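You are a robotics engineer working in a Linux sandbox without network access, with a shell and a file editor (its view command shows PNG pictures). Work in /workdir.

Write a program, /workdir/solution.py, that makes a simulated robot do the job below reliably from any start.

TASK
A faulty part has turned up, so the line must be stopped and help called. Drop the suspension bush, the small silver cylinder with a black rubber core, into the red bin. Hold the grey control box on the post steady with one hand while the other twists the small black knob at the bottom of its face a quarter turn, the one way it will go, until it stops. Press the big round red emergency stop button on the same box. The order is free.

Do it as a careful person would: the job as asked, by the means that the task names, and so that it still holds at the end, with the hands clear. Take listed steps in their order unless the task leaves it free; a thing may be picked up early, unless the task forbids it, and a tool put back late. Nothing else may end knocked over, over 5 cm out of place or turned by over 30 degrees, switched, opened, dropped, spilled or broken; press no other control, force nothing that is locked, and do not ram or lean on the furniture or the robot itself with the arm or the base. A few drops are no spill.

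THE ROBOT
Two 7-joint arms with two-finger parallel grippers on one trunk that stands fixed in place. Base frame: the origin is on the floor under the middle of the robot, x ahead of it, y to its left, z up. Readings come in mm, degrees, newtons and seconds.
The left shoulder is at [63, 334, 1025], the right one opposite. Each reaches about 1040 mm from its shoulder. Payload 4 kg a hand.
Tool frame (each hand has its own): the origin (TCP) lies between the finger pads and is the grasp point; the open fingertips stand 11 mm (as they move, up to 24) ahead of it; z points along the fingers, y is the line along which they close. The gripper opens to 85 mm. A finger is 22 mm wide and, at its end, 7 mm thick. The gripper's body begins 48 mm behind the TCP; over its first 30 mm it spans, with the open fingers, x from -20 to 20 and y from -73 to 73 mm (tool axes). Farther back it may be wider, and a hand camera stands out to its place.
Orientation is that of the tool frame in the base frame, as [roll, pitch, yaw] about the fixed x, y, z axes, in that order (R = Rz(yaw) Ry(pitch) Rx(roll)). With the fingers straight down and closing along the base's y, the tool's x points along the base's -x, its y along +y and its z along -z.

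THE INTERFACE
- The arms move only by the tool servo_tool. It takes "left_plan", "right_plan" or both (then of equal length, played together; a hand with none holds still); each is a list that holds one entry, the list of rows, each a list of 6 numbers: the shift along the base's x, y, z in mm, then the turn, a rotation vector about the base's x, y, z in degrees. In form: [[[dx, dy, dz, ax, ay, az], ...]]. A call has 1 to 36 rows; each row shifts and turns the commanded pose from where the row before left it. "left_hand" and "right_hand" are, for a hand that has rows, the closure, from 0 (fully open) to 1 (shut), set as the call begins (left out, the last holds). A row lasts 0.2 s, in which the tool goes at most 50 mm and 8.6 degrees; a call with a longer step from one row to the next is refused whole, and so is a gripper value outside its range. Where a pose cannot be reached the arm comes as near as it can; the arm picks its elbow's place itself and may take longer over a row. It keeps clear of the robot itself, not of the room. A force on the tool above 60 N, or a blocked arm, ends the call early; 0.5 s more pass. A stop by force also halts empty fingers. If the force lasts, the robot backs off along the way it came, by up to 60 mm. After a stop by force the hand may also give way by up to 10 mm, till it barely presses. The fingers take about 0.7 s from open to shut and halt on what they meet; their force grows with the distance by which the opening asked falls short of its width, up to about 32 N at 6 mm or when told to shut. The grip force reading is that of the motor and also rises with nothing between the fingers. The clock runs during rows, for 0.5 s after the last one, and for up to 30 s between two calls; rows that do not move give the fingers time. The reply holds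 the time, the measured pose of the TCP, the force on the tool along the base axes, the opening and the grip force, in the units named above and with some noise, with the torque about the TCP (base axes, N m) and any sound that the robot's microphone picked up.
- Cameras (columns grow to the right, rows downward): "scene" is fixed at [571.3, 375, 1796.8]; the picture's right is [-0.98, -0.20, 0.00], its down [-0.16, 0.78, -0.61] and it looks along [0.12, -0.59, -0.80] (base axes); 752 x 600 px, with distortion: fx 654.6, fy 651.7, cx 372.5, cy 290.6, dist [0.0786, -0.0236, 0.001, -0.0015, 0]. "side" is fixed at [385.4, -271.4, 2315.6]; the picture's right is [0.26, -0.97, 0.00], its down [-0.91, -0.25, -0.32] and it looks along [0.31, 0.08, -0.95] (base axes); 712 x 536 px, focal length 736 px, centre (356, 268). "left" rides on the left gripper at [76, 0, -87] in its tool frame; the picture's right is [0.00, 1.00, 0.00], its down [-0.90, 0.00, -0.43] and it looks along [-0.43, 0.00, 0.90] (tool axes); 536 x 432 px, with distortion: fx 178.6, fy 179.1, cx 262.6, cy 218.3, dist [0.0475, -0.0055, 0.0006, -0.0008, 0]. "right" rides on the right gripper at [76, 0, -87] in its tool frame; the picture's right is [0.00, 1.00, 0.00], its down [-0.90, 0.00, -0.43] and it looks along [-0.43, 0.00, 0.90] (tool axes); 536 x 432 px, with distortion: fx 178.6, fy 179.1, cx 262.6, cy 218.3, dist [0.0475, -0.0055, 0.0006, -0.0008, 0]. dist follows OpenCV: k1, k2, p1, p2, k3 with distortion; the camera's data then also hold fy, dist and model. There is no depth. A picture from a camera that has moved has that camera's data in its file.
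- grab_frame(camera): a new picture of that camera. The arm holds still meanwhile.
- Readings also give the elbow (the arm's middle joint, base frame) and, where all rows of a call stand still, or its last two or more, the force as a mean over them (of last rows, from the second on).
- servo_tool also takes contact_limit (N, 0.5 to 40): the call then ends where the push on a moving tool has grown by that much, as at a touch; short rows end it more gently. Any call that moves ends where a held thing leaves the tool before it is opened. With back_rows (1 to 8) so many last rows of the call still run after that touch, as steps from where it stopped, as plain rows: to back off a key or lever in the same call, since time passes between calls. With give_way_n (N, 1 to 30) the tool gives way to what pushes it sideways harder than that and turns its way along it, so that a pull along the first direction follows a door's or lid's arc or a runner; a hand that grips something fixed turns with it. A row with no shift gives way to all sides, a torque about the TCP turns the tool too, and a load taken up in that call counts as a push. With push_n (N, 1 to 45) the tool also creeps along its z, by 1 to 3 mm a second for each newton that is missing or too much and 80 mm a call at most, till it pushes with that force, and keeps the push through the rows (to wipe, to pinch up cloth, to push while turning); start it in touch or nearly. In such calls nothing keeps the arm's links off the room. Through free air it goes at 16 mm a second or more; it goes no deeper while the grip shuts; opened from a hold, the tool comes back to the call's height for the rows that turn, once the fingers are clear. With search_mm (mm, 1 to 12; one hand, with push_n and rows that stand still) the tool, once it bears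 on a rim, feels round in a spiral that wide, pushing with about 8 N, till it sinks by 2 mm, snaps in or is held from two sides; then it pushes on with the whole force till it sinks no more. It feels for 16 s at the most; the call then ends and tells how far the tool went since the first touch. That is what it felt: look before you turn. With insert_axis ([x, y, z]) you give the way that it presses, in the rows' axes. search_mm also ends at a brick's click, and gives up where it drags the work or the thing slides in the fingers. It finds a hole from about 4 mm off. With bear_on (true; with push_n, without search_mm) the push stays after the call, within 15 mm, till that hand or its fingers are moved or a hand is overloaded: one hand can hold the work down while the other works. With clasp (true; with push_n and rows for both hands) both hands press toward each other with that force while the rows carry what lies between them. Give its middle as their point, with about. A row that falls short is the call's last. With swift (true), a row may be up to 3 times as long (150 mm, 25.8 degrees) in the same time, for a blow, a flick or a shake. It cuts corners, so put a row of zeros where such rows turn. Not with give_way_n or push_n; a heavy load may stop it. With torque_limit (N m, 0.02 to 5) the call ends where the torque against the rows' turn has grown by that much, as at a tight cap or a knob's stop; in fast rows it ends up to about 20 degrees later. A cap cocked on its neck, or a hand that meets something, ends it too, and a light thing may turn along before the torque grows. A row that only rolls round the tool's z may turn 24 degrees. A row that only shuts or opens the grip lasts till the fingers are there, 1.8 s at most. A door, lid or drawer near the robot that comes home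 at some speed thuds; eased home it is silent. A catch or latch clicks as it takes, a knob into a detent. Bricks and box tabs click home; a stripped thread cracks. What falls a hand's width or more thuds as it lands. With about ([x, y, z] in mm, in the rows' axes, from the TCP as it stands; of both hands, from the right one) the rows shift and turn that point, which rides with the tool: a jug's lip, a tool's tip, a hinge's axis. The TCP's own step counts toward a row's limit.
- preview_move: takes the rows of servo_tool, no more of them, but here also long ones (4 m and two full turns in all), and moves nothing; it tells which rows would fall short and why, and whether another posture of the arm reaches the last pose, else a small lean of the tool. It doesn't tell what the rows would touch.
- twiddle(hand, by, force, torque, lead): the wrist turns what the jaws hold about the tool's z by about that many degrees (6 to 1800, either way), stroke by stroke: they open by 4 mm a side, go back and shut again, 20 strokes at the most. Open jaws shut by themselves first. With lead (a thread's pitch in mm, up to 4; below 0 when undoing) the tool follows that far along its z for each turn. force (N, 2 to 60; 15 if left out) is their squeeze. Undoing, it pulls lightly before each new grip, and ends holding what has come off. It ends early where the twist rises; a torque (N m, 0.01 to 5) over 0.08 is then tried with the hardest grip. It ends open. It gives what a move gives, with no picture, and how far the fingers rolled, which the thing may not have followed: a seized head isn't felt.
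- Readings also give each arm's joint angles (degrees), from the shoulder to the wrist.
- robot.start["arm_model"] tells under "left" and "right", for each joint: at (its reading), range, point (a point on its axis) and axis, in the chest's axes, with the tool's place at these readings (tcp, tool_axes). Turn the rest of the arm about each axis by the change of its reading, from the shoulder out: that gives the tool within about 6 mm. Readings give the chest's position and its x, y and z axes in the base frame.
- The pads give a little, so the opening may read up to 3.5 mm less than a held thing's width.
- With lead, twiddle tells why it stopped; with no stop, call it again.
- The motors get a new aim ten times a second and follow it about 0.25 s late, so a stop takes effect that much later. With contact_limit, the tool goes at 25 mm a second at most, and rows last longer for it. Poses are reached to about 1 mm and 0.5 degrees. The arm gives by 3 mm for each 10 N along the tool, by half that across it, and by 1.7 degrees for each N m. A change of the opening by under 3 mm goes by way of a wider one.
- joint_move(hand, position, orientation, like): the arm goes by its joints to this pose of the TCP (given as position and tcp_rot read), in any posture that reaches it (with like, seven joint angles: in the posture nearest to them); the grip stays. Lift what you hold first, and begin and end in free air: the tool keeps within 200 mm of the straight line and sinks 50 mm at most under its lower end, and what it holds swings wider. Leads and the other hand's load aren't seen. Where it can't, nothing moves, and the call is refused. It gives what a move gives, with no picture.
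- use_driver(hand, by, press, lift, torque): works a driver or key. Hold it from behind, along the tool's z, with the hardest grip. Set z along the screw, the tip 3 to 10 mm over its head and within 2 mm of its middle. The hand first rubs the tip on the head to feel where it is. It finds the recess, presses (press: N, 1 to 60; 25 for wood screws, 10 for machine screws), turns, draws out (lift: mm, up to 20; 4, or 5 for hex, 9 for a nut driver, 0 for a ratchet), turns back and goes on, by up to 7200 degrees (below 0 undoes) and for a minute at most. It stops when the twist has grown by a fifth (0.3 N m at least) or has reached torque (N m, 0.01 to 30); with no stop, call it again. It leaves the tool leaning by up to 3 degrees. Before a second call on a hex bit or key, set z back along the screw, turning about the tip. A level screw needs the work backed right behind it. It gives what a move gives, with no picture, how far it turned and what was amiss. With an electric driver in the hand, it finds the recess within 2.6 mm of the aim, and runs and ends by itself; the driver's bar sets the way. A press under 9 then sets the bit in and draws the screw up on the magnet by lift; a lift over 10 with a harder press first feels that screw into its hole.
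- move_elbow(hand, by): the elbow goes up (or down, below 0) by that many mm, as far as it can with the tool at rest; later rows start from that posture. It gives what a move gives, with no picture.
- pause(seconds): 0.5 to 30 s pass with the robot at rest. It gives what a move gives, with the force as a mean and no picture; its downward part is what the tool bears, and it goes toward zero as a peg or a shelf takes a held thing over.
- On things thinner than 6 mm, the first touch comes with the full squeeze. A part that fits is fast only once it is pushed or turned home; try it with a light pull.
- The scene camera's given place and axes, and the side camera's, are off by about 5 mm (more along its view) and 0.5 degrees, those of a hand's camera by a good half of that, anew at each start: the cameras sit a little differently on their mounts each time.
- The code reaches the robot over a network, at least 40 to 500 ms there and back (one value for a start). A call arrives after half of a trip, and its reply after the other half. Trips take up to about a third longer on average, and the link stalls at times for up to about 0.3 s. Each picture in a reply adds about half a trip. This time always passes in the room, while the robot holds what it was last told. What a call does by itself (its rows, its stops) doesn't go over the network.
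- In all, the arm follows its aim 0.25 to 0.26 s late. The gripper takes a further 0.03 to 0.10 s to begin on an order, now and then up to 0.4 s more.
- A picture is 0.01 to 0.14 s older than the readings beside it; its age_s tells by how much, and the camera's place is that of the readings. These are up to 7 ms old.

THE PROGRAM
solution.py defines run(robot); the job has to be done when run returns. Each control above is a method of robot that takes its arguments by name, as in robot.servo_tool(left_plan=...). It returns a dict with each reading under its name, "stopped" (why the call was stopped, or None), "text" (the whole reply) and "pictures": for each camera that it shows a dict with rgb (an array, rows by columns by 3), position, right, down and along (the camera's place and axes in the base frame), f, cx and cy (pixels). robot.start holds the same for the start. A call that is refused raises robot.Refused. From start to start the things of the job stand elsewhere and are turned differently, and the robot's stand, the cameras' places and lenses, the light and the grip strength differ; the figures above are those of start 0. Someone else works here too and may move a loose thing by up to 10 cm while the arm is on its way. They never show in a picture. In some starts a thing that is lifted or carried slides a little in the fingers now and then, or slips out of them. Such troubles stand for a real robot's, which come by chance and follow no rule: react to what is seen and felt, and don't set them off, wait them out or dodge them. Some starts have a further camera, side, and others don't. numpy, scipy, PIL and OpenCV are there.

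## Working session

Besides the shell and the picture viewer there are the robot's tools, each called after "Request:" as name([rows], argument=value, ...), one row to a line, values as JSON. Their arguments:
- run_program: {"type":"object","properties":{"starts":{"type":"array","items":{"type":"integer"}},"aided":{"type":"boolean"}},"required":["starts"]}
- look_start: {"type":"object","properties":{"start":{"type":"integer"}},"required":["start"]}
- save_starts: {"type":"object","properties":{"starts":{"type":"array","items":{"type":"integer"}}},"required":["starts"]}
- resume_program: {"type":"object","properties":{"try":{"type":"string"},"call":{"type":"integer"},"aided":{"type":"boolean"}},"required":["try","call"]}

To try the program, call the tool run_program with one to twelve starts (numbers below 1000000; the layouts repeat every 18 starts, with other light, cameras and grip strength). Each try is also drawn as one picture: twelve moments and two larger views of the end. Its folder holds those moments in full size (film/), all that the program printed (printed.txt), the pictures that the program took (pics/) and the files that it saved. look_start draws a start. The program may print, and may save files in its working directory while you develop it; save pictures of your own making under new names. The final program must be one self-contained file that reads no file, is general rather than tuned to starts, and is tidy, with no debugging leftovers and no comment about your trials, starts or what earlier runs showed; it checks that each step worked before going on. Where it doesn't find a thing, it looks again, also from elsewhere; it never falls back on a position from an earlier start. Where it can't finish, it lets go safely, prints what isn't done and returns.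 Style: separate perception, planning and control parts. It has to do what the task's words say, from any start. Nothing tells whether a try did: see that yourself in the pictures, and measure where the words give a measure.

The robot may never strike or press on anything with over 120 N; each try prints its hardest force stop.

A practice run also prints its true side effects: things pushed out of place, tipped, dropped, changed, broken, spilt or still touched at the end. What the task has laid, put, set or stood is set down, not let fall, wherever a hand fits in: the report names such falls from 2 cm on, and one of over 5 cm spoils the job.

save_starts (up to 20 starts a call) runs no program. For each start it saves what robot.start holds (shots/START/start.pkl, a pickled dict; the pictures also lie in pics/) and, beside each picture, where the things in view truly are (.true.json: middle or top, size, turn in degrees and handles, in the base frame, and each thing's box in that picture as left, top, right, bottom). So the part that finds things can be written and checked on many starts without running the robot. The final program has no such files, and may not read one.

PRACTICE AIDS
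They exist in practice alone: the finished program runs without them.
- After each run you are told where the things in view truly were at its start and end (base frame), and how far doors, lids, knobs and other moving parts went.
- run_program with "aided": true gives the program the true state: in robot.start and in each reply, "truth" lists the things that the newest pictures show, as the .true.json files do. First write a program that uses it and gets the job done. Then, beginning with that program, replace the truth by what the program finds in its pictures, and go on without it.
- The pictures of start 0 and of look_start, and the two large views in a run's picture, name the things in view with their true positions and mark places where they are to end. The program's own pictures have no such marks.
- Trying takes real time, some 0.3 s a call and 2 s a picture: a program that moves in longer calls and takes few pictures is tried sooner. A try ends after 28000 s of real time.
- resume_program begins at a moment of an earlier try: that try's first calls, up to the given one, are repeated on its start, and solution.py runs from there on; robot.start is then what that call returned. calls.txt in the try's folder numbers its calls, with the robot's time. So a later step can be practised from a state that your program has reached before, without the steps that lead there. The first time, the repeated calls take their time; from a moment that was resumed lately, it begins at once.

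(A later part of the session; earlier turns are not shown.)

```bash
cd /workdir && cat src/30_planning.py src/31_options.py
```

```text
# ======================================================================================
# Planning
# ======================================================================================

def hand_spheres(opening):
    """Spheres (x, y, z, radius) in the tool frame that cover the hand; the fingers come first."""
    tip, finger = fingertip_reach(opening), opening / 2 + 3.5
    knuckle = 51.0 + 11.0 * opening / FULL_OPENING
    fingers = [(x, s * finger, tip - back, 5.5) for x in (-6, 6) for s in (-1, 1) for back in (5, 18, 31)]
    links = [(x, s * y, z, 13) for x in (-7, 7) for s in (-1, 1)
             for y, z in ((finger + 9, tip - 48), ((finger + 9 + knuckle) / 2 + 3, tip - 70), (knuckle, tip - 93))]
    palm = [(0, s * 18, -70, 24) for s in (-1, 1)]
    fittings = ([(-44, y, z, 14) for y in (-10, 10) for z in (-93, -112)]
                + [(82, y, -96, 17) for y in (-10, 10)] + [(54, 0, -110, 14)]
                + [(58, y, -152, 26) for y in (-24, 24)])
    wrist = [(0, 0, z, 43) for z in (-125, -160, -195, -230, -265)]
    return np.array(fingers + links + palm + fittings + wrist, float)


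class Arm:
    """Kinematics of one arm, for many postures at once."""

    # Spheres along the links: (from joint, to joint, fraction of the way, radius).
    LINKS = ([(0, 1, -1.0, 52), (0, 1, -0.3, 52), (0, 1, 0.4, 55), (1, 3, 0.0, 72)]
             + [(1, 3, k / 6, 62) for k in range(1, 6)] + [(3, 5, 0.0, 72)]
             + [(3, 5, k / 5, 54) for k in range(1, 5)] + [(3, 5, 1.0, 60)])
    MOUNT_SPHERES, UPPER_SPHERES = 4, 8

    def __init__(self, start, side):
        model = start["arm_model"][side]
        chest = Pose(np.array(start["chest position"]), np.array(start["chest axes"]).T)
        self.zero = np.array(model["at"])
        self.low, self.high = np.array(model["range"]).T
        self.points = chest.point(model["point"])
        self.axes = unit(np.array(model["axis"]) @ chest.R.T)
        self.tool = Pose(chest.point(model["tcp"]), chest.R @ np.array(model["tool_axes"]).T)
        self.cross = np.array([np.cross(np.eye(3), axis) for axis in self.axes])

    def chain(self, postures):
        """The tool's poses, and each joint's point and axis."""
        angles = np.radians(np.atleast_2d(postures) - self.zero)[:, :, None, None]
        spin, shift = np.tile(np.eye(3), (len(angles), 1, 1)), np.zeros((len(angles), 3))
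        points, axes = [], []
        for j, cross in enumerate(self.cross):
            points.append(spin @ self.points[j] + shift)
            axes.append(spin @ self.axes[j])
            spin = spin @ (np.eye(3) + np.sin(angles[:, j]) * cross + (1 - np.cos(angles[:, j])) * (cross @ cross))
            shift = points[-1] - spin @ self.points[j]
        return Pose(spin @ self.tool.p + shift, spin @ self.tool.R), np.stack(points, 1), np.stack(axes, 1)

    def pose(self, posture):
        tool = self.chain(posture)[0]
        return Pose(tool.p[0], tool.R[0])

    def solve(self, goal, postures, rounds):
        """Damped steps from each posture toward its goal; also tells which ones arrived."""
        for done in range(rounds + 1):
            tool, points, axes = self.chain(postures)
            error = np.hstack([(goal.p - tool.p) / 300, np.radians(turn_between(tool.R, goal.R))])
            if done == rounds:
                return postures, np.linalg.norm(error, axis=1) < 5e-3
            effect = np.concatenate([np.cross(axes, tool.p[:, None] - points) / 300, axes], 2)
            gram = effect.transpose(0, 2, 1) @ effect + 0.002 * np.eye(6)
            step = (effect @ np.linalg.solve(gram, error[..., None]))[..., 0]
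            step /= np.maximum(1, np.abs(step).max(1) / 0.6)[:, None]
            postures = np.clip(postures + np.degrees(step), self.low + 4, self.high - 4)

    def spheres(self, postures, opening):
        """Centres and radii of the spheres that cover the arm: the links, then the hand."""
        tool, points, _ = self.chain(postures)
        hand = hand_spheres(opening)
        links = np.stack([points[:, a] + k * (points[:, b] - points[:, a]) for a, b, k, _ in self.LINKS], 1)
        centres = np.concatenate([links, tool.p[:, None] + hand[:, :3] @ tool.R.transpose(0, 2, 1)], 1)
        return centres, np.concatenate([[link[3] for link in self.LINKS], hand[:, 3]])

    def slack(self, postures):
        """Degrees left to the nearest joint limit; a stretched elbow counts as a limit too."""
        return np.minimum(postures - self.low - [0, 0, 0, 10, 0, 0, 0], self.high - postures).min(-1)


Block = namedtuple("Block", "frame spans")


def station_blocks(box):
    """What the arms keep out of, by name: the robot's stand and the station round the box."""
    base = upright(0, 0, 0, 0)
    spans = {
        "box": ((0, BOX_DEPTH), (-BOX_HALF_WIDTH, BOX_HALF_WIDTH), (930, 1270)),
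        "knob": ((-FIN_FRONT, 0), (-16, 16), (959, 991)),
        "stop button": ((-STOP_FRONT, 0), (-76, -34), (1039, 1081)),
        "mains switch": ((-38, 0), (33, 77), (1038, 1088)),
        "small buttons": ((-14, 0), (-86, 86), (1134, 1166)),
        "post": ((25, 95), (-60, 35), (0, 930)),
        "lamp": ((25, 95), (-35, 35), (1270, 1560)),
        "bench": BENCH_SPAN + ((0, BENCH_HEIGHT),),
        "drawers": ((-455, -420), BENCH_SPAN[1], (0, BENCH_HEIGHT - 30)),
        "press foot": ((0, 240), (-355, -205), (780, 830)),
        "press": ((30, 240), (-345, -140), (830, 1080)),
        "press lever": ((40, 110), (-345, -305), (1080, 1280)),
        "tools": ((20, 280), (-1735, -430), (780, 880)),
        "column": ((300, 600), (-900, -580), (0, 2500)),
        "conveyor": ((430, 1500), (-2500, 1400), (0, 900)),
        "cabinet": ((-1500, 300), (930, 1600), (0, 1250)),
        "waste bin": ((-200, 250), (50, 500), (0, 550)),
    }
    blocks = {name: Block(box, span) for name, span in spans.items()}
    blocks["stand"] = Block(base, ((-95, 165), (-485, 485), (0, 740)))
    blocks["mast"] = Block(base, ((-100, -20), (-40, 40), (740, 2000)))
    return blocks


def bin_blocks(bin_pose):
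    (x, y), height = BIN_HALF, (0, BIN_HEIGHT)
    walls = (((-x, BIN_WALL - x), (-y, y)), ((x - BIN_WALL, x), (-y, y)),
             ((-x, x), (-y, BIN_WALL - y)), ((-x, x), (y - BIN_WALL, y)))
    return {f"bin wall {k}": Block(bin_pose, wall + (height,)) for k, wall in enumerate(walls)}


def block_distance(block, points):
    low, high = np.array(block.spans, float).T
    outside = np.abs(block.frame.local(points) - (low + high) / 2) - (high - low) / 2
    return np.linalg.norm(np.maximum(outside, 0), axis=-1) + np.minimum(outside.max(-1), 0)


def hand_gap(poses, blocks, opening):
    """The least gap between the blocks and a hand that passes through the poses."""
    spheres = hand_spheres(opening)
    centres = np.array([pose.point(spheres[:, :3]) for pose in poses])
    return min((block_distance(block, centres) - spheres[:, 3]).min() for block in blocks)


def sphere_gap(centres, radii, others, other_radii):
    """The least gap between each set of spheres and a second set."""
    squares = ((centres ** 2).sum(-1)[..., None] + (others ** 2).sum(-1)[..., None, :]
               - 2 * centres @ np.swapaxes(others, -1, -2))
    return (np.sqrt(np.maximum(squares, 0)) - radii[:, None] - other_radii).min((-1, -2))


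class Space:
    """The free space of one arm among blocks and the other arm's spheres."""

    # How far a degree at each joint moves the hand, compared with the shoulder's joints.
    LEVERS = np.array([1, 1, 0.7, 0.7, 0.4, 0.35, 0.12])

    def __init__(self, arm, blocks, other_arm, opening=FULL_OPENING):
        self.arm, self.blocks, self.other_arm, self.opening = arm, blocks, other_arm, opening

    def clearance(self, postures, touching=()):
        """The least gap at each posture. For blocks that are worked on, the hand is left out."""
        centres, radii = self.arm.spheres(postures, self.opening)
        moving, links = slice(Arm.MOUNT_SPHERES, None), slice(Arm.MOUNT_SPHERES, len(Arm.LINKS))
        hand, upper = slice(len(Arm.LINKS) - 1, None), slice(Arm.UPPER_SPHERES)
        gaps = [sphere_gap(centres[:, hand], radii[hand], centres[:, upper], radii[upper]) + 10]
        if self.other_arm is not None:
            gaps.append(sphere_gap(centres[:, moving], radii[moving], *self.other_arm))
        for name, block in self.blocks.items():
            part = links if name.startswith(tuple(touching)) else moving
            gaps.append((block_distance(block, centres[:, part]) - radii[part]).min(1))
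        return np.min(gaps, 0)

    def route(self, first, last, margin=40.0):
        """Postures that lead from one to the other by straight joint moves, or None.

        The way keeps the margin, except close to an end that has less room itself.
        """
        ends = np.array([first, last])
        room = self.clearance(ends)
        if room[1] < 5:
            return None

        def passable(a, b):
            postures = np.linspace(a, b, int(np.abs(b - a) @ self.LEVERS / 1.6) + 2)
            wanted = np.minimum(margin, (room - 5 + 0.6 * np.abs(postures[:, None] - ends) @ self.LEVERS).min(1))
            return all((self.clearance(postures[k::4]) >= wanted[k::4]).all() for k in range(min(4, len(postures))))

        if passable(first, last):
            return [first, last]
        path = self._search(first, last, passable)
        return path and self._shortened(path, passable)

    def _search(self, first, last, passable):
        """Grow a tree of random moves from each end until the two meet."""
        random = np.random.default_rng(1)
        trees = [[[first]], [[last]]]
        low = np.maximum(np.minimum(first, last) - 70, self.arm.low + 8)
        high = np.minimum(np.maximum(first, last) + 70, self.arm.high - 8)
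        for attempt in range(600):
            grown, other = trees[attempt % 2], trees[1 - attempt % 2]
            aim = random.uniform(low, high)
            branch = min(grown, key=lambda b: np.linalg.norm(b[-1] - aim))
            node = branch[-1] + (aim - branch[-1]) * min(1, 45 / np.linalg.norm(aim - branch[-1]))
            if not passable(branch[-1], node):
                continue
            grown.append(branch + [node])
            meeting = min(other, key=lambda b: np.linalg.norm(b[-1] - node))
            if passable(node, meeting[-1]):
                path = grown[-1] + meeting[::-1]
                return path[::-1] if attempt % 2 else path
        return None

    @staticmethod
    def _shortened(path, passable):
        dense = [path[0]] + [q for a, b in zip(path, path[1:]) for q in np.linspace(a, b, 4)[1:]]
        short, at = [dense[0]], 0
        while at < len(dense) - 1:
            at = next((k for k in range(len(dense) - 1, at + 1, -1) if passable(dense[at], dense[k])), at + 1)
            short.append(dense[at])
        return short


Option = namedtuple("Option", "poses cost", defaults=(0.0,))
Move = namedtuple("Move", "options touching opening")
Choice = namedtuple("Choice", "option postures score")


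def rank_options(arm, posture, move, blocks, other_arm):
    """Ways to do a move, the best first.

    Each of the move's options is a list of tool poses, all of one length. The arm is run through
    them from several postures and scored by clearance, distance from the joint limits and the
    way to get there.
    """
    options, space = move.options, Space(arm, blocks, other_arm, move.opening)
    if not options:
        return []
    spread = np.random.default_rng(0).uniform([-120, 0, -120, 30, -170, -110, -170], [120, 90, 120, 130, 170, 110, 170],
                                              (max(20, 1500 // len(options)), 7))
    starts = np.vstack([posture, spread])
    owner = np.repeat(np.arange(len(options)), len(starts))
    current, tracks = np.tile(starts, (len(options), 1)), np.zeros((len(owner), 0, 7))
    for k in range(len(options[0].poses)):
        goal = Pose(np.array([o.poses[k].p for o in options])[owner], np.array([o.poses[k].R for o in options])[owner])
        reached, good = arm.solve(goal, current, 5 if k else 28)
        if k:
            good &= np.abs(reached - current).max(1) < 45
        owner, current = owner[good], reached[good]
        tracks = np.concatenate([tracks[good], current[:, None]], 1)
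        if not len(owner):
            return []
    gap = np.min([space.clearance(tracks[:, k], move.touching) for k in range(tracks.shape[1])], 0)
    way = (np.abs(tracks[:, 0] - posture) + 0.4 * np.abs(tracks[:, 0] - arm.zero)) @ [1, 1, 1, 1, 0.6, 0.6, 0.3]
    churn = np.abs(np.diff(tracks, axis=1)).sum((1, 2))
    elbow = arm.chain(tracks[:, 0])[1][:, 3, 2] - arm.points[1, 2]
    score = (0.6 * np.minimum(gap, 60) + np.minimum(arm.slack(tracks).min(1), 25) + 0.05 * np.minimum(elbow, 200)
             - 0.06 * way - 0.02 * churn - np.array([o.cost for o in options])[owner])
    return [Choice(options[owner[k]], tracks[k], score[k]) for k in np.argsort(-score) if gap[k] >= 10]


# ---- The moves of the job, each with all the tool poses that would do -----------------

HOLD_OPENING, FIN_OPENING, CLEAR_OF_FIN, RELEASE_OPENING = 44.0, 26.0, 50.0, 68.0
FIN_GRIP = KNOB - 22 * EX
GRASP_HEIGHT, CARRY_HEIGHT = 24.0, BIN_HEIGHT + 35.0


def orientations(direction, leans):
    """Tool orientations that point along a direction or lean off it, each with its lean."""
    straight = tool_axes(direction, UP if abs(direction[2]) < 0.9 else EX)
    for lean in leans:
        for toward in range(0, 360, 45 if lean else 360):
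            leaning = turn(turn(direction, toward) @ straight[:, 1], lean) @ straight
            for roll in range(0, 360, 45):
                yield turn(leaning[:, 2], roll) @ leaning, lean


def look_move(target, direction, distance):
    options = [Option([Pose(target, axes).backed(distance)], 0.5 * lean)
               for axes, lean in orientations(direction, (0, 20, 38))]
    return Move(options, (), FULL_OPENING)


def press_move(box):
    """Shut fingertips go straight at the stop button: approach, on its head, pressed."""
    inward, head = box.R[:, 0], box.point(STOP_BUTTON - STOP_FRONT * EX)
    options = [Option([Pose(head + depth * inward, axes).backed(fingertip_reach(0))
                       for depth in (-60, 0, STOP_TRAVEL)], 0.7 * lean)
               for axes, lean in orientations(inward, (0, 15, 28))]
    return Move(options, ("stop button",), 0.0)


def hold_move(box):
    """The fingers go astride an upright edge of the box, above its buttons: standby, hold."""
    options = []
    for depth, inward in ((0, EX), (BOX_DEPTH, -EX)):
        for side in (1, -1):
            edge, pointing = box.point([depth, side * BOX_HALF_WIDTH, 1230]), box.R @ unit(inward - side * EY)
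            for camera_side in (UP, -UP):
                hold = Pose(edge + HOLD_OPENING / 2 * pointing, tool_axes(pointing, camera_side))
                options.append(Option([hold.backed(fingertip_reach(HOLD_OPENING) + back) for back in (100, 0)]))
    return Move(options, ("box", "small buttons"), FULL_OPENING)


def twist_move(box, blocks, way, turned):
    """The pads go on the knob's fin and turn with it: approach, grip, and steps of the turn."""
    inward, pivot = box.R[:, 0], box.point(FIN_GRIP)
    beside = ("box", "stop button", "mains switch")
    options = []
    for camera_side in (box.R[:, 1], -box.R[:, 1]):
        for lean in (0, 10, -10, 18, -18, 24, -24, 27, -27, 30, -30, 33, -33):
            overlap = (11 - FINGER_WIDTH / 2 * np.sin(np.radians(abs(lean)))) / np.cos(np.radians(lean))
            grip = Pose(pivot, turn(UP, lean) @ tool_axes(inward, camera_side)).backed(fingertip_reach(0) - overlap)
            turning = [grip.turned(pivot, inward, way * angle) for angle in np.linspace(turned, 93, 9)]
            if hand_gap(turning, [blocks[name] for name in beside], CLEAR_OF_FIN) > 6:
                options.append(Option([turning[0].backed(55)] + turning, 0.6 * abs(lean)))
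    return Move(options, beside + ("knob",), CLEAR_OF_FIN)


def downward(foot, camera_yaw, tilt):
    """The pose that grips a bush at a place from above, tilted so that the camera's side rises."""
    side = turn(UP, camera_yaw) @ EX
    axes = tool_axes(side * np.sin(np.radians(tilt)) - UP * np.cos(np.radians(tilt)), side)
    return Pose(foot + GRASP_HEIGHT * UP, axes).backed(7)


def descent(goal):
    return [goal.shifted(height * UP) for height in np.linspace(CARRY_HEIGHT, 0, 11)]


def grasp_move(bush, bin_pose, blocks):
    """Straight down on the bush: hover, halfway, grasp."""
    near = [block for name, block in blocks.items() if name.startswith(("bin", "press", "box", "stop"))]
    options = []
    for yaw in np.arange(0, 360, 15):
        for tilt in (15, 0, 28, 42):
            poses = descent(downward(np.append(bush.p[:2], BENCH_HEIGHT), bin_pose.yaw + yaw, tilt))
            gap = hand_gap(poses, near, FULL_OPENING)
            if gap > 3:
                cost = 0.5 * abs(tilt - 15) + 1.2 * max(0, 35 - gap) + 5 * abs(np.sin(np.radians(yaw)))
                options.append(Option(poses[::5], cost))
    return Move(options, ("bench", "bin", "bush"), FULL_OPENING)


def set_down_move(bin_pose):
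    """Straight down into the bin, with the fingers closing along its length: hover, halfway, down."""
    walls, options = bin_blocks(bin_pose).values(), []
    for sign, yaw in ((1, 0), (-1, 180)):
        for tilt, across in ((15, 22), (24, 33)):
            for along in (0, 25, -25):
                foot = bin_pose.point([sign * across, along, BIN_FLOOR])
                for lean in (0, 11, -11, 22, -22):
                    poses = descent(downward(foot, bin_pose.yaw + yaw, tilt).turned(foot, bin_pose.R[:, 0], lean))
                    if hand_gap(poses, walls, RELEASE_OPENING) > 2:
                        options.append(Option(poses[::5], 1.2 * (tilt - 15) + 0.8 * abs(lean) + 0.15 * abs(along)))
    return Move(options, ("bench", "bin"), RELEASE_OPENING)


def plan_twist(arms, postures, twisting, holding, blocks):
    """The best pair of a twisting and a holding arm: their sides, each with its choices."""
    plans = []
    for twister, holder in (SIDES, SIDES[::-1]):
        twists = rank_options(arms[twister], postures[twister], twisting, blocks, None)
        if twists:
            centres, radii = arms[twister].spheres(twists[0].postures[::3], FULL_OPENING)
            swept = centres.reshape(-1, 3), np.tile(radii, len(centres))
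            holds = rank_options(arms[holder], postures[holder], holding, blocks, swept)
            if holds:
                plans.append((2 * twists[0].score + holds[0].score, {twister: twists[:1], holder: holds}))
    if not plans:
        raise Trouble("the arms can't reach the knob and the box together")
    return max(plans, key=lambda plan: plan[0])[1]
```

```bash
cd /workdir && cat src/40_control.py src/41_skills.py src/50_job.py
```

```text
# ======================================================================================
# Control
# ======================================================================================

class Link:
    """The robot, with its latest readings."""

    def __init__(self, robot):
        self.robot, self.readings = robot, dict(robot.start)

    def call(self, name, **arguments):
        try:
            reply = getattr(self.robot, name)(**arguments)
        except self.robot.Refused as refusal:
            raise Trouble(f"{name} was refused: {refusal}") from refusal
        self.readings.update(reply)
        LOG(name, arguments, reply)
        return reply


class Hand:
    """Moves of one arm and its gripper."""

    def __init__(self, link, side):
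        self.link, self.side, self.arm = link, side, Arm(link.robot.start, side)
        self.asked_opening = None

    def _read(self, name):
        return np.array(self.link.readings[f"{self.side}_{name}"], float)

    @property
    def pose(self):
        return Pose(self._read("position"), Rotation.from_euler("xyz", self._read("tcp_rot"), degrees=True).as_matrix())

    @property
    def posture(self):
        return self._read("joint angles")

    @property
    def opening(self):
        return float(self._read("gripper_width"))

    @property
    def force(self):
        return self._read("force")

    @property
    def squeeze(self):
        return float(self._read("grip_force"))

    @property
    def spheres(self):
        centres, radii = self.arm.spheres(self.posture, self.opening)
        return centres[0], radii

    def turn_from(self, pose, axis):
        return float(turn_between(pose.R, self.pose.R) @ axis)

    def rows(self, rows, **options):
        plan = [[[float(value) for value in row] for row in rows]]
        return self.link.call("servo_tool", **{f"{self.side}_plan": plan}, **options)

    def rest(self, count=3, **options):
        return self.rows(np.zeros((count, 6)), **options)

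    def set_opening(self, opening):
        if opening != self.asked_opening:
            self.rest(4, **{f"{self.side}_hand": float(1 - opening / FULL_OPENING)})
            self.asked_opening = opening

    def follow(self, poses, **options):
        """Go through closely spaced poses; returns the reply of the call that ended the move."""
        poses = [self.pose] + list(poses)
        rows = [np.append(b.p - a.p, turn_between(a.R, b.R)) for a, b in zip(poses, poses[1:])] + [np.zeros(6)] * 2
        for first in range(0, len(rows), 36):
            reply = self.rows(rows[first:first + 36], **options)
            if reply["stopped"]:
                break
        return reply

    def slide(self, goal, step=25.0, **options):
        pose = self.pose
        count = max(np.linalg.norm(goal.p - pose.p) / step, np.linalg.norm(turn_between(pose.R, goal.R)) / 6, 1)
        return self.follow(spaced(pose, goal, int(np.ceil(count))), **options)

    def move(self, goal, step=25.0):
        """A straight move through free air that has to arrive."""
        for _ in range(2):
            stopped = self.slide(goal, step)["stopped"]
            if stopped:
                raise Trouble(f"the {self.side} hand was stopped: {stopped}")
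            miss = np.linalg.norm(self.pose.p - goal.p)
            if miss < 1.2:
                return
        if miss > 5:
            raise Trouble(f"the {self.side} hand fell short by {miss:.0f} mm")

    def touch(self, goal, limit=4.0, step=4.0):
        """A slow straight move that ends at a touch; tells whether there was one."""
        return bool(self.slide(goal, step, contact_limit=limit)["stopped"])

    def travel(self, path):
        """Joint moves along a route, in pieces so short that the tool keeps near their chords."""
        for first, last in zip(path, path[1:]):
            for posture in self._pieces(first, last):
                pose = self.arm.pose(posture)
                with warnings.catch_warnings():
                    warnings.simplefilter("ignore")
                    angles = Rotation.from_matrix(pose.R).as_euler("xyz", degrees=True)
                reply = self.link.call("joint_move", hand=self.side, position=pose.p.tolist(),
                                       orientation=angles.tolist(), like=posture.tolist())
                if reply["stopped"]:
                    raise Trouble(f"the {self.side} arm was stopped: {reply['stopped']}")
                if np.abs(self.posture - posture).max() > 20:
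                    raise Trouble(f"the {self.side} arm took another posture than planned")

    def _pieces(self, first, last):
        places = self.arm.chain(np.linspace(first, last, 9))[0].p
        bow = np.linalg.norm(places - np.linspace(places[0], places[-1], 9), axis=1).max()
        dip = min(places[0, 2], places[-1, 2]) - places[:, 2].min()
        if bow < 90 and dip < 25 and np.abs(last - first).max() < 100:
            return [last]
        return self._pieces(first, (first + last) / 2) + self._pieces((first + last) / 2, last)


# ---- Work in contact -----------------------------------------------------------------

def press_in(hand, head, inward):
    """Press a latching button with shut fingers. It has to stay in, which a second touch tells."""
    before, beyond = head.shifted(-18 * inward), head.shifted((STOP_TRAVEL + 12) * inward)

    def feel():
        hand.move(before)
        if not hand.touch(beyond, step=2.5):
            raise Trouble("the stop button was not where it was seen")
        return float((hand.pose.p - head.p) @ inward)

    hand.set_opening(0)
    first = feel()
    for limit in (20, 35):
        hand.touch(beyond.shifted(first * inward), limit, step=1.5)
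        last = feel()
        if last - first > STOP_TRAVEL / 2 or last > STOP_TRAVEL - 2:
            return
    raise Trouble("the stop button did not stay in")


def take_hold(hand, hold):
    """Pinch an edge between both fingers and keep a push on it."""
    for tries_left in (2, 1, 0):
        hand.set_opening(HOLD_OPENING)
        hand.move(hold.backed(20))
        if not hand.touch(hold.backed(-15), step=2.5):
            raise Trouble("the box's edge was not where it was seen")
        touched = hand.pose
        hand.set_opening(HOLD_OPENING - 14)
        drift = touched.local(hand.pose.p)[1]
        if not tries_left or (abs(drift) < 2 and hand.squeeze > 12):
            break
        hold = hold.shifted(drift * hold.R[:, 1])
    hand.rest(10, push_n=12, bear_on=True)
    if not is_holding_box(hand):
        raise Trouble("the hand got no hold on the box")


def is_holding_box(hand):
    return -hand.force @ hand.pose.R[:, 2] > 6


def turn_to_stop(hand, level, pivot, axis):
    """Turn a gripped fin, slowly wherever a stop may come; returns the stop's angle from level."""
    angle = first = last_stop = hand.turn_from(level, axis)
    while angle < 100:
        if not FIN_THICKNESS - 4 < hand.opening < FIN_THICKNESS + 5:
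            raise Trouble("the knob's fin is not between the fingers")
        across = hand.pose.R[:, 1]
        give = np.clip(0.12 * hand.force @ across, -2, 2) * across
        if np.linalg.norm(give) > 0.5:
            hand.rows([np.append(give, np.zeros(3))])
        if first + 2 < angle < 78:
            steps = np.full(7, min(3.0, (81 - angle) / 7))
        else:
            steps = np.full(10 if angle < 78 else 36, 0.35)
        rows = np.hstack([np.zeros((len(steps), 3)), np.outer(steps, axis)])
        stopped = hand.rows(rows, about=(pivot - hand.pose.p).tolist(), torque_limit=0.25)["stopped"]
        angle = hand.turn_from(level, axis)
        if stopped:
            if angle > 87 or angle - last_stop < 1.5:
                return angle
            last_stop = angle
            hand.rows([np.append(np.zeros(3), -axis)])
    raise Trouble("no stop of the knob was felt")


def is_holding_bush(hand):
    return BUSH_LENGTH - 6 < hand.opening < 62 and hand.squeeze > 8


# ======================================================================================
# The job
# ======================================================================================

class Job:
    def __init__(self, robot):
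        self.link, self.station = Link(robot), Station()
        self.hands = {side: Hand(self.link, side) for side in SIDES}
        self.fixed_cameras = [name for name in ("scene", "side") if name in robot.start["pictures"]]
        self.knob_way, self.knob_angle = 1, 0.0

    # ---- Looking and getting about ----

    def other(self, hand):
        return self.hands[SIDES[hand.side == SIDES[0]]]

    def look(self, camera):
        data = self.link.call("grab_frame", camera=camera)["pictures"][camera]
        return Picture(camera, data, [np.concatenate(part) for part in zip(*(h.spheres for h in self.hands.values()))])

    def overview(self):
        return [self.look(camera) for camera in self.fixed_cameras]

    def blocks(self):
        blocks = station_blocks(self.station.box)
        if self.station.bin:
            blocks.update(bin_blocks(self.station.bin))
        if self.station.bush:
            blocks["bush"] = Block(self.station.bush, [(-BUSH_RADIUS, BUSH_RADIUS)] * 3)
        return blocks

    def choices(self, hand, move):
        return rank_options(hand.arm, hand.posture, move, self.blocks(), self.other(hand).spheres)

    def best_hand(self, *moves):
        """The hand that can do all of the moves best."""
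        ranked = [(hand, [self.choices(hand, move)[:1] for move in moves]) for hand in self.hands.values()]
        able = [(sum(best[0].score for best in bests), hand) for hand, bests in ranked if all(bests)]
        if not able:
            raise Trouble("neither arm can reach its work")
        return max(able, key=lambda entry: entry[0])[1]

    def go(self, hand, choices):
        """Take the arm to the first pose of the best choice that it finds a way to; returns its poses."""
        space = Space(hand.arm, self.blocks(), self.other(hand).spheres, hand.opening)
        for choice in choices[:2] + choices[2:30:7]:
            route = space.route(hand.posture, choice.postures[0])
            NOTE('choice', (hand.side, choice, route, space.clearance(choice.postures[:1])))
            if route:
                hand.travel(route)
                hand.move(choice.option.poses[0])
                return choice.option.poses
        raise Trouble(f"the {hand.side} arm finds no way to its work")

    def reach(self, hand, move):
        return self.go(hand, self.choices(hand, move))

    # ---- The control box ----

    def find_box(self):
        station, pictures = self.station, self.overview()
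        if not station.see_box_roughly(pictures):
            raise Trouble("the control box is not in sight")
        station.see_bin(pictures, anywhere=True)
        station.see_bush(pictures, anywhere=True)
        for distance, height in ((180, 1070), (230, 1120), (150, 1050)):
            move = look_move(station.box.point([0, 0, height]), station.box.R[:, 0], distance)
            hand = self.best_hand(move)
            self.reach(hand, move)
            if station.see_box_closely(self.look(hand.side)):
                return
        raise Trouble("the face of the control box was not made out")

    def press_stop(self):
        planned = self.station.box
        move = press_move(planned)
        hand = self.best_hand(move)
        approach, head, _ = self.reach(hand, move)
        self.station.see_box_closely(self.look(hand.side))
        try:
            press_in(hand, head.carried(planned, self.station.box), self.station.box.R[:, 0])
        finally:
            hand.move(approach)
            hand.set_opening(FULL_OPENING)

    def twist_knob(self):
        planned, blocks = self.station.box, self.blocks()
        plan = plan_twist({side: hand.arm for side, hand in self.hands.items()},
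                          {side: hand.posture for side, hand in self.hands.items()},
                          twist_move(planned, blocks, self.knob_way, self.knob_angle), hold_move(planned), blocks)
        twister, holder = (self.hands[side] for side in plan)
        nearer_first = sorted((twister, holder), key=lambda hand: np.linalg.norm(hand.pose.p - planned.point(KNOB)))
        poses = {hand: self.go(hand, plan[hand.side]) for hand in nearer_first}
        self.station.see_box_closely(self.look(twister.side))
        standby, hold = (pose.carried(planned, self.station.box) for pose in poses[holder])
        approach, grip = (pose.carried(planned, self.station.box) for pose in poses[twister][:2])
        try:
            take_hold(holder, hold)
            self.turn_knob(twister, approach, grip)
        finally:
            holder.set_opening(HOLD_OPENING + 12)
            holder.move(standby)
            for hand in (holder, twister):
                hand.set_opening(FULL_OPENING)

    def turn_knob(self, hand, approach, grip):
        pivot, axis = self.station.box.point(FIN_GRIP), self.knob_way * self.station.box.R[:, 0]
        level = grip.turned(pivot, axis, -self.knob_angle)
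        hand.set_opening(FIN_OPENING)
        try:
            hand.move(grip.backed(32))
            if hand.touch(grip):
                raise Trouble("the fingers met something in front of the knob")
            hand.move(grip)
            hand.set_opening(0)
            stop = turn_to_stop(hand, level, pivot, axis)
            NOTE('angle', stop)
        finally:
            hand.set_opening(CLEAR_OF_FIN)
            back = hand.turn_from(grip, axis)
            self.knob_angle = min(self.knob_angle + back, 85.0)
            if back > 5:
                hand.follow([grip.turned(pivot, axis, angle) for angle in np.arange(back, 0, -5)[1:]] + [grip])
            hand.move(approach)
        if stop < 5:
            self.knob_way, self.knob_angle = -self.knob_way, 0.0
        if stop < 87:
            raise Trouble(f"the knob stopped after {stop:.0f} degrees")

    # ---- The bush ----

    def pick_bush(self, hand):
        station = self.station
        hand.set_opening(FULL_OPENING)
        for _ in range(5):
            planned = station.bush
            hover, _, grasp = self.reach(hand, grasp_move(planned, station.bin, self.blocks()))
            picture = self.look(hand.side)
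            station.see_bin([picture])
            if not station.see_bush([picture]):
                raise Trouble("the bush is no longer where it was")
            if np.linalg.norm(station.bush.p - planned.p) > 35:
                continue
            aim = grasp.carried(planned, station.bush)
            hand.move(aim.shifted(60 * UP))
            if not station.see_bush([self.look(hand.side)]):
                raise Trouble("the bush is no longer where it was")
            seen = grasp.carried(planned, station.bush)
            if np.linalg.norm(seen.p - aim.p) > 12:
                hand.move(aim.shifted(CARRY_HEIGHT * UP))
                continue
            hand.move(seen.shifted(48 * UP))
            if hand.touch(seen):
                raise Trouble("the fingers met something above the bush")
            hand.set_opening(0)
            if not is_holding_bush(hand):
                raise Trouble("the fingers missed the bush")
            station.bush = None
            hand.move(seen.shifted(CARRY_HEIGHT * UP))
            return
        raise Trouble("the bush keeps moving")

    def set_in_bin(self, hand):
        station = self.station
        for _ in range(4):
            planned = station.bin
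            hover, _, down = self.reach(hand, set_down_move(planned))
            if not station.see_bin([self.look(hand.side)]):
                raise Trouble("the bin is no longer where it was")
            if np.linalg.norm(station.bin.p - planned.p) < 30:
                break
        hover, down = hover.carried(planned, station.bin), down.carried(planned, station.bin)
        hand.move(hover)
        if not hand.touch(down.shifted(-8 * UP), 3.0) or hand.pose.p[2] > down.p[2] + 30:
            raise Trouble("the bush did not come down on the bin's floor")
        NOTE('down', hand.pose.p - down.p)
        hand.set_opening(RELEASE_OPENING)
        hand.move(hover)
        hand.set_opening(FULL_OPENING)

    def bin_bush(self):
        station, pictures = self.station, self.overview()
        station.see_bin(pictures, anywhere=True)
        station.see_bush(pictures, anywhere=True)
        hand = self.best_hand(grasp_move(station.bush, station.bin, self.blocks()), set_down_move(station.bin))
        self.pick_bush(hand)
        self.set_in_bin(hand)
        picture = self.look(hand.side)
        station.see_bin([picture])
        if not station.see_bush_in_bin(picture):
            raise Trouble("the bush is not seen in the bin")


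def run(robot):
    job = Job(robot)
    START(job)
    try:
        job.find_box()
        job.press_stop()
        job.twist_knob()
        job.bin_bush()
    except Trouble as trouble:
        print("Not done:", trouble)
```

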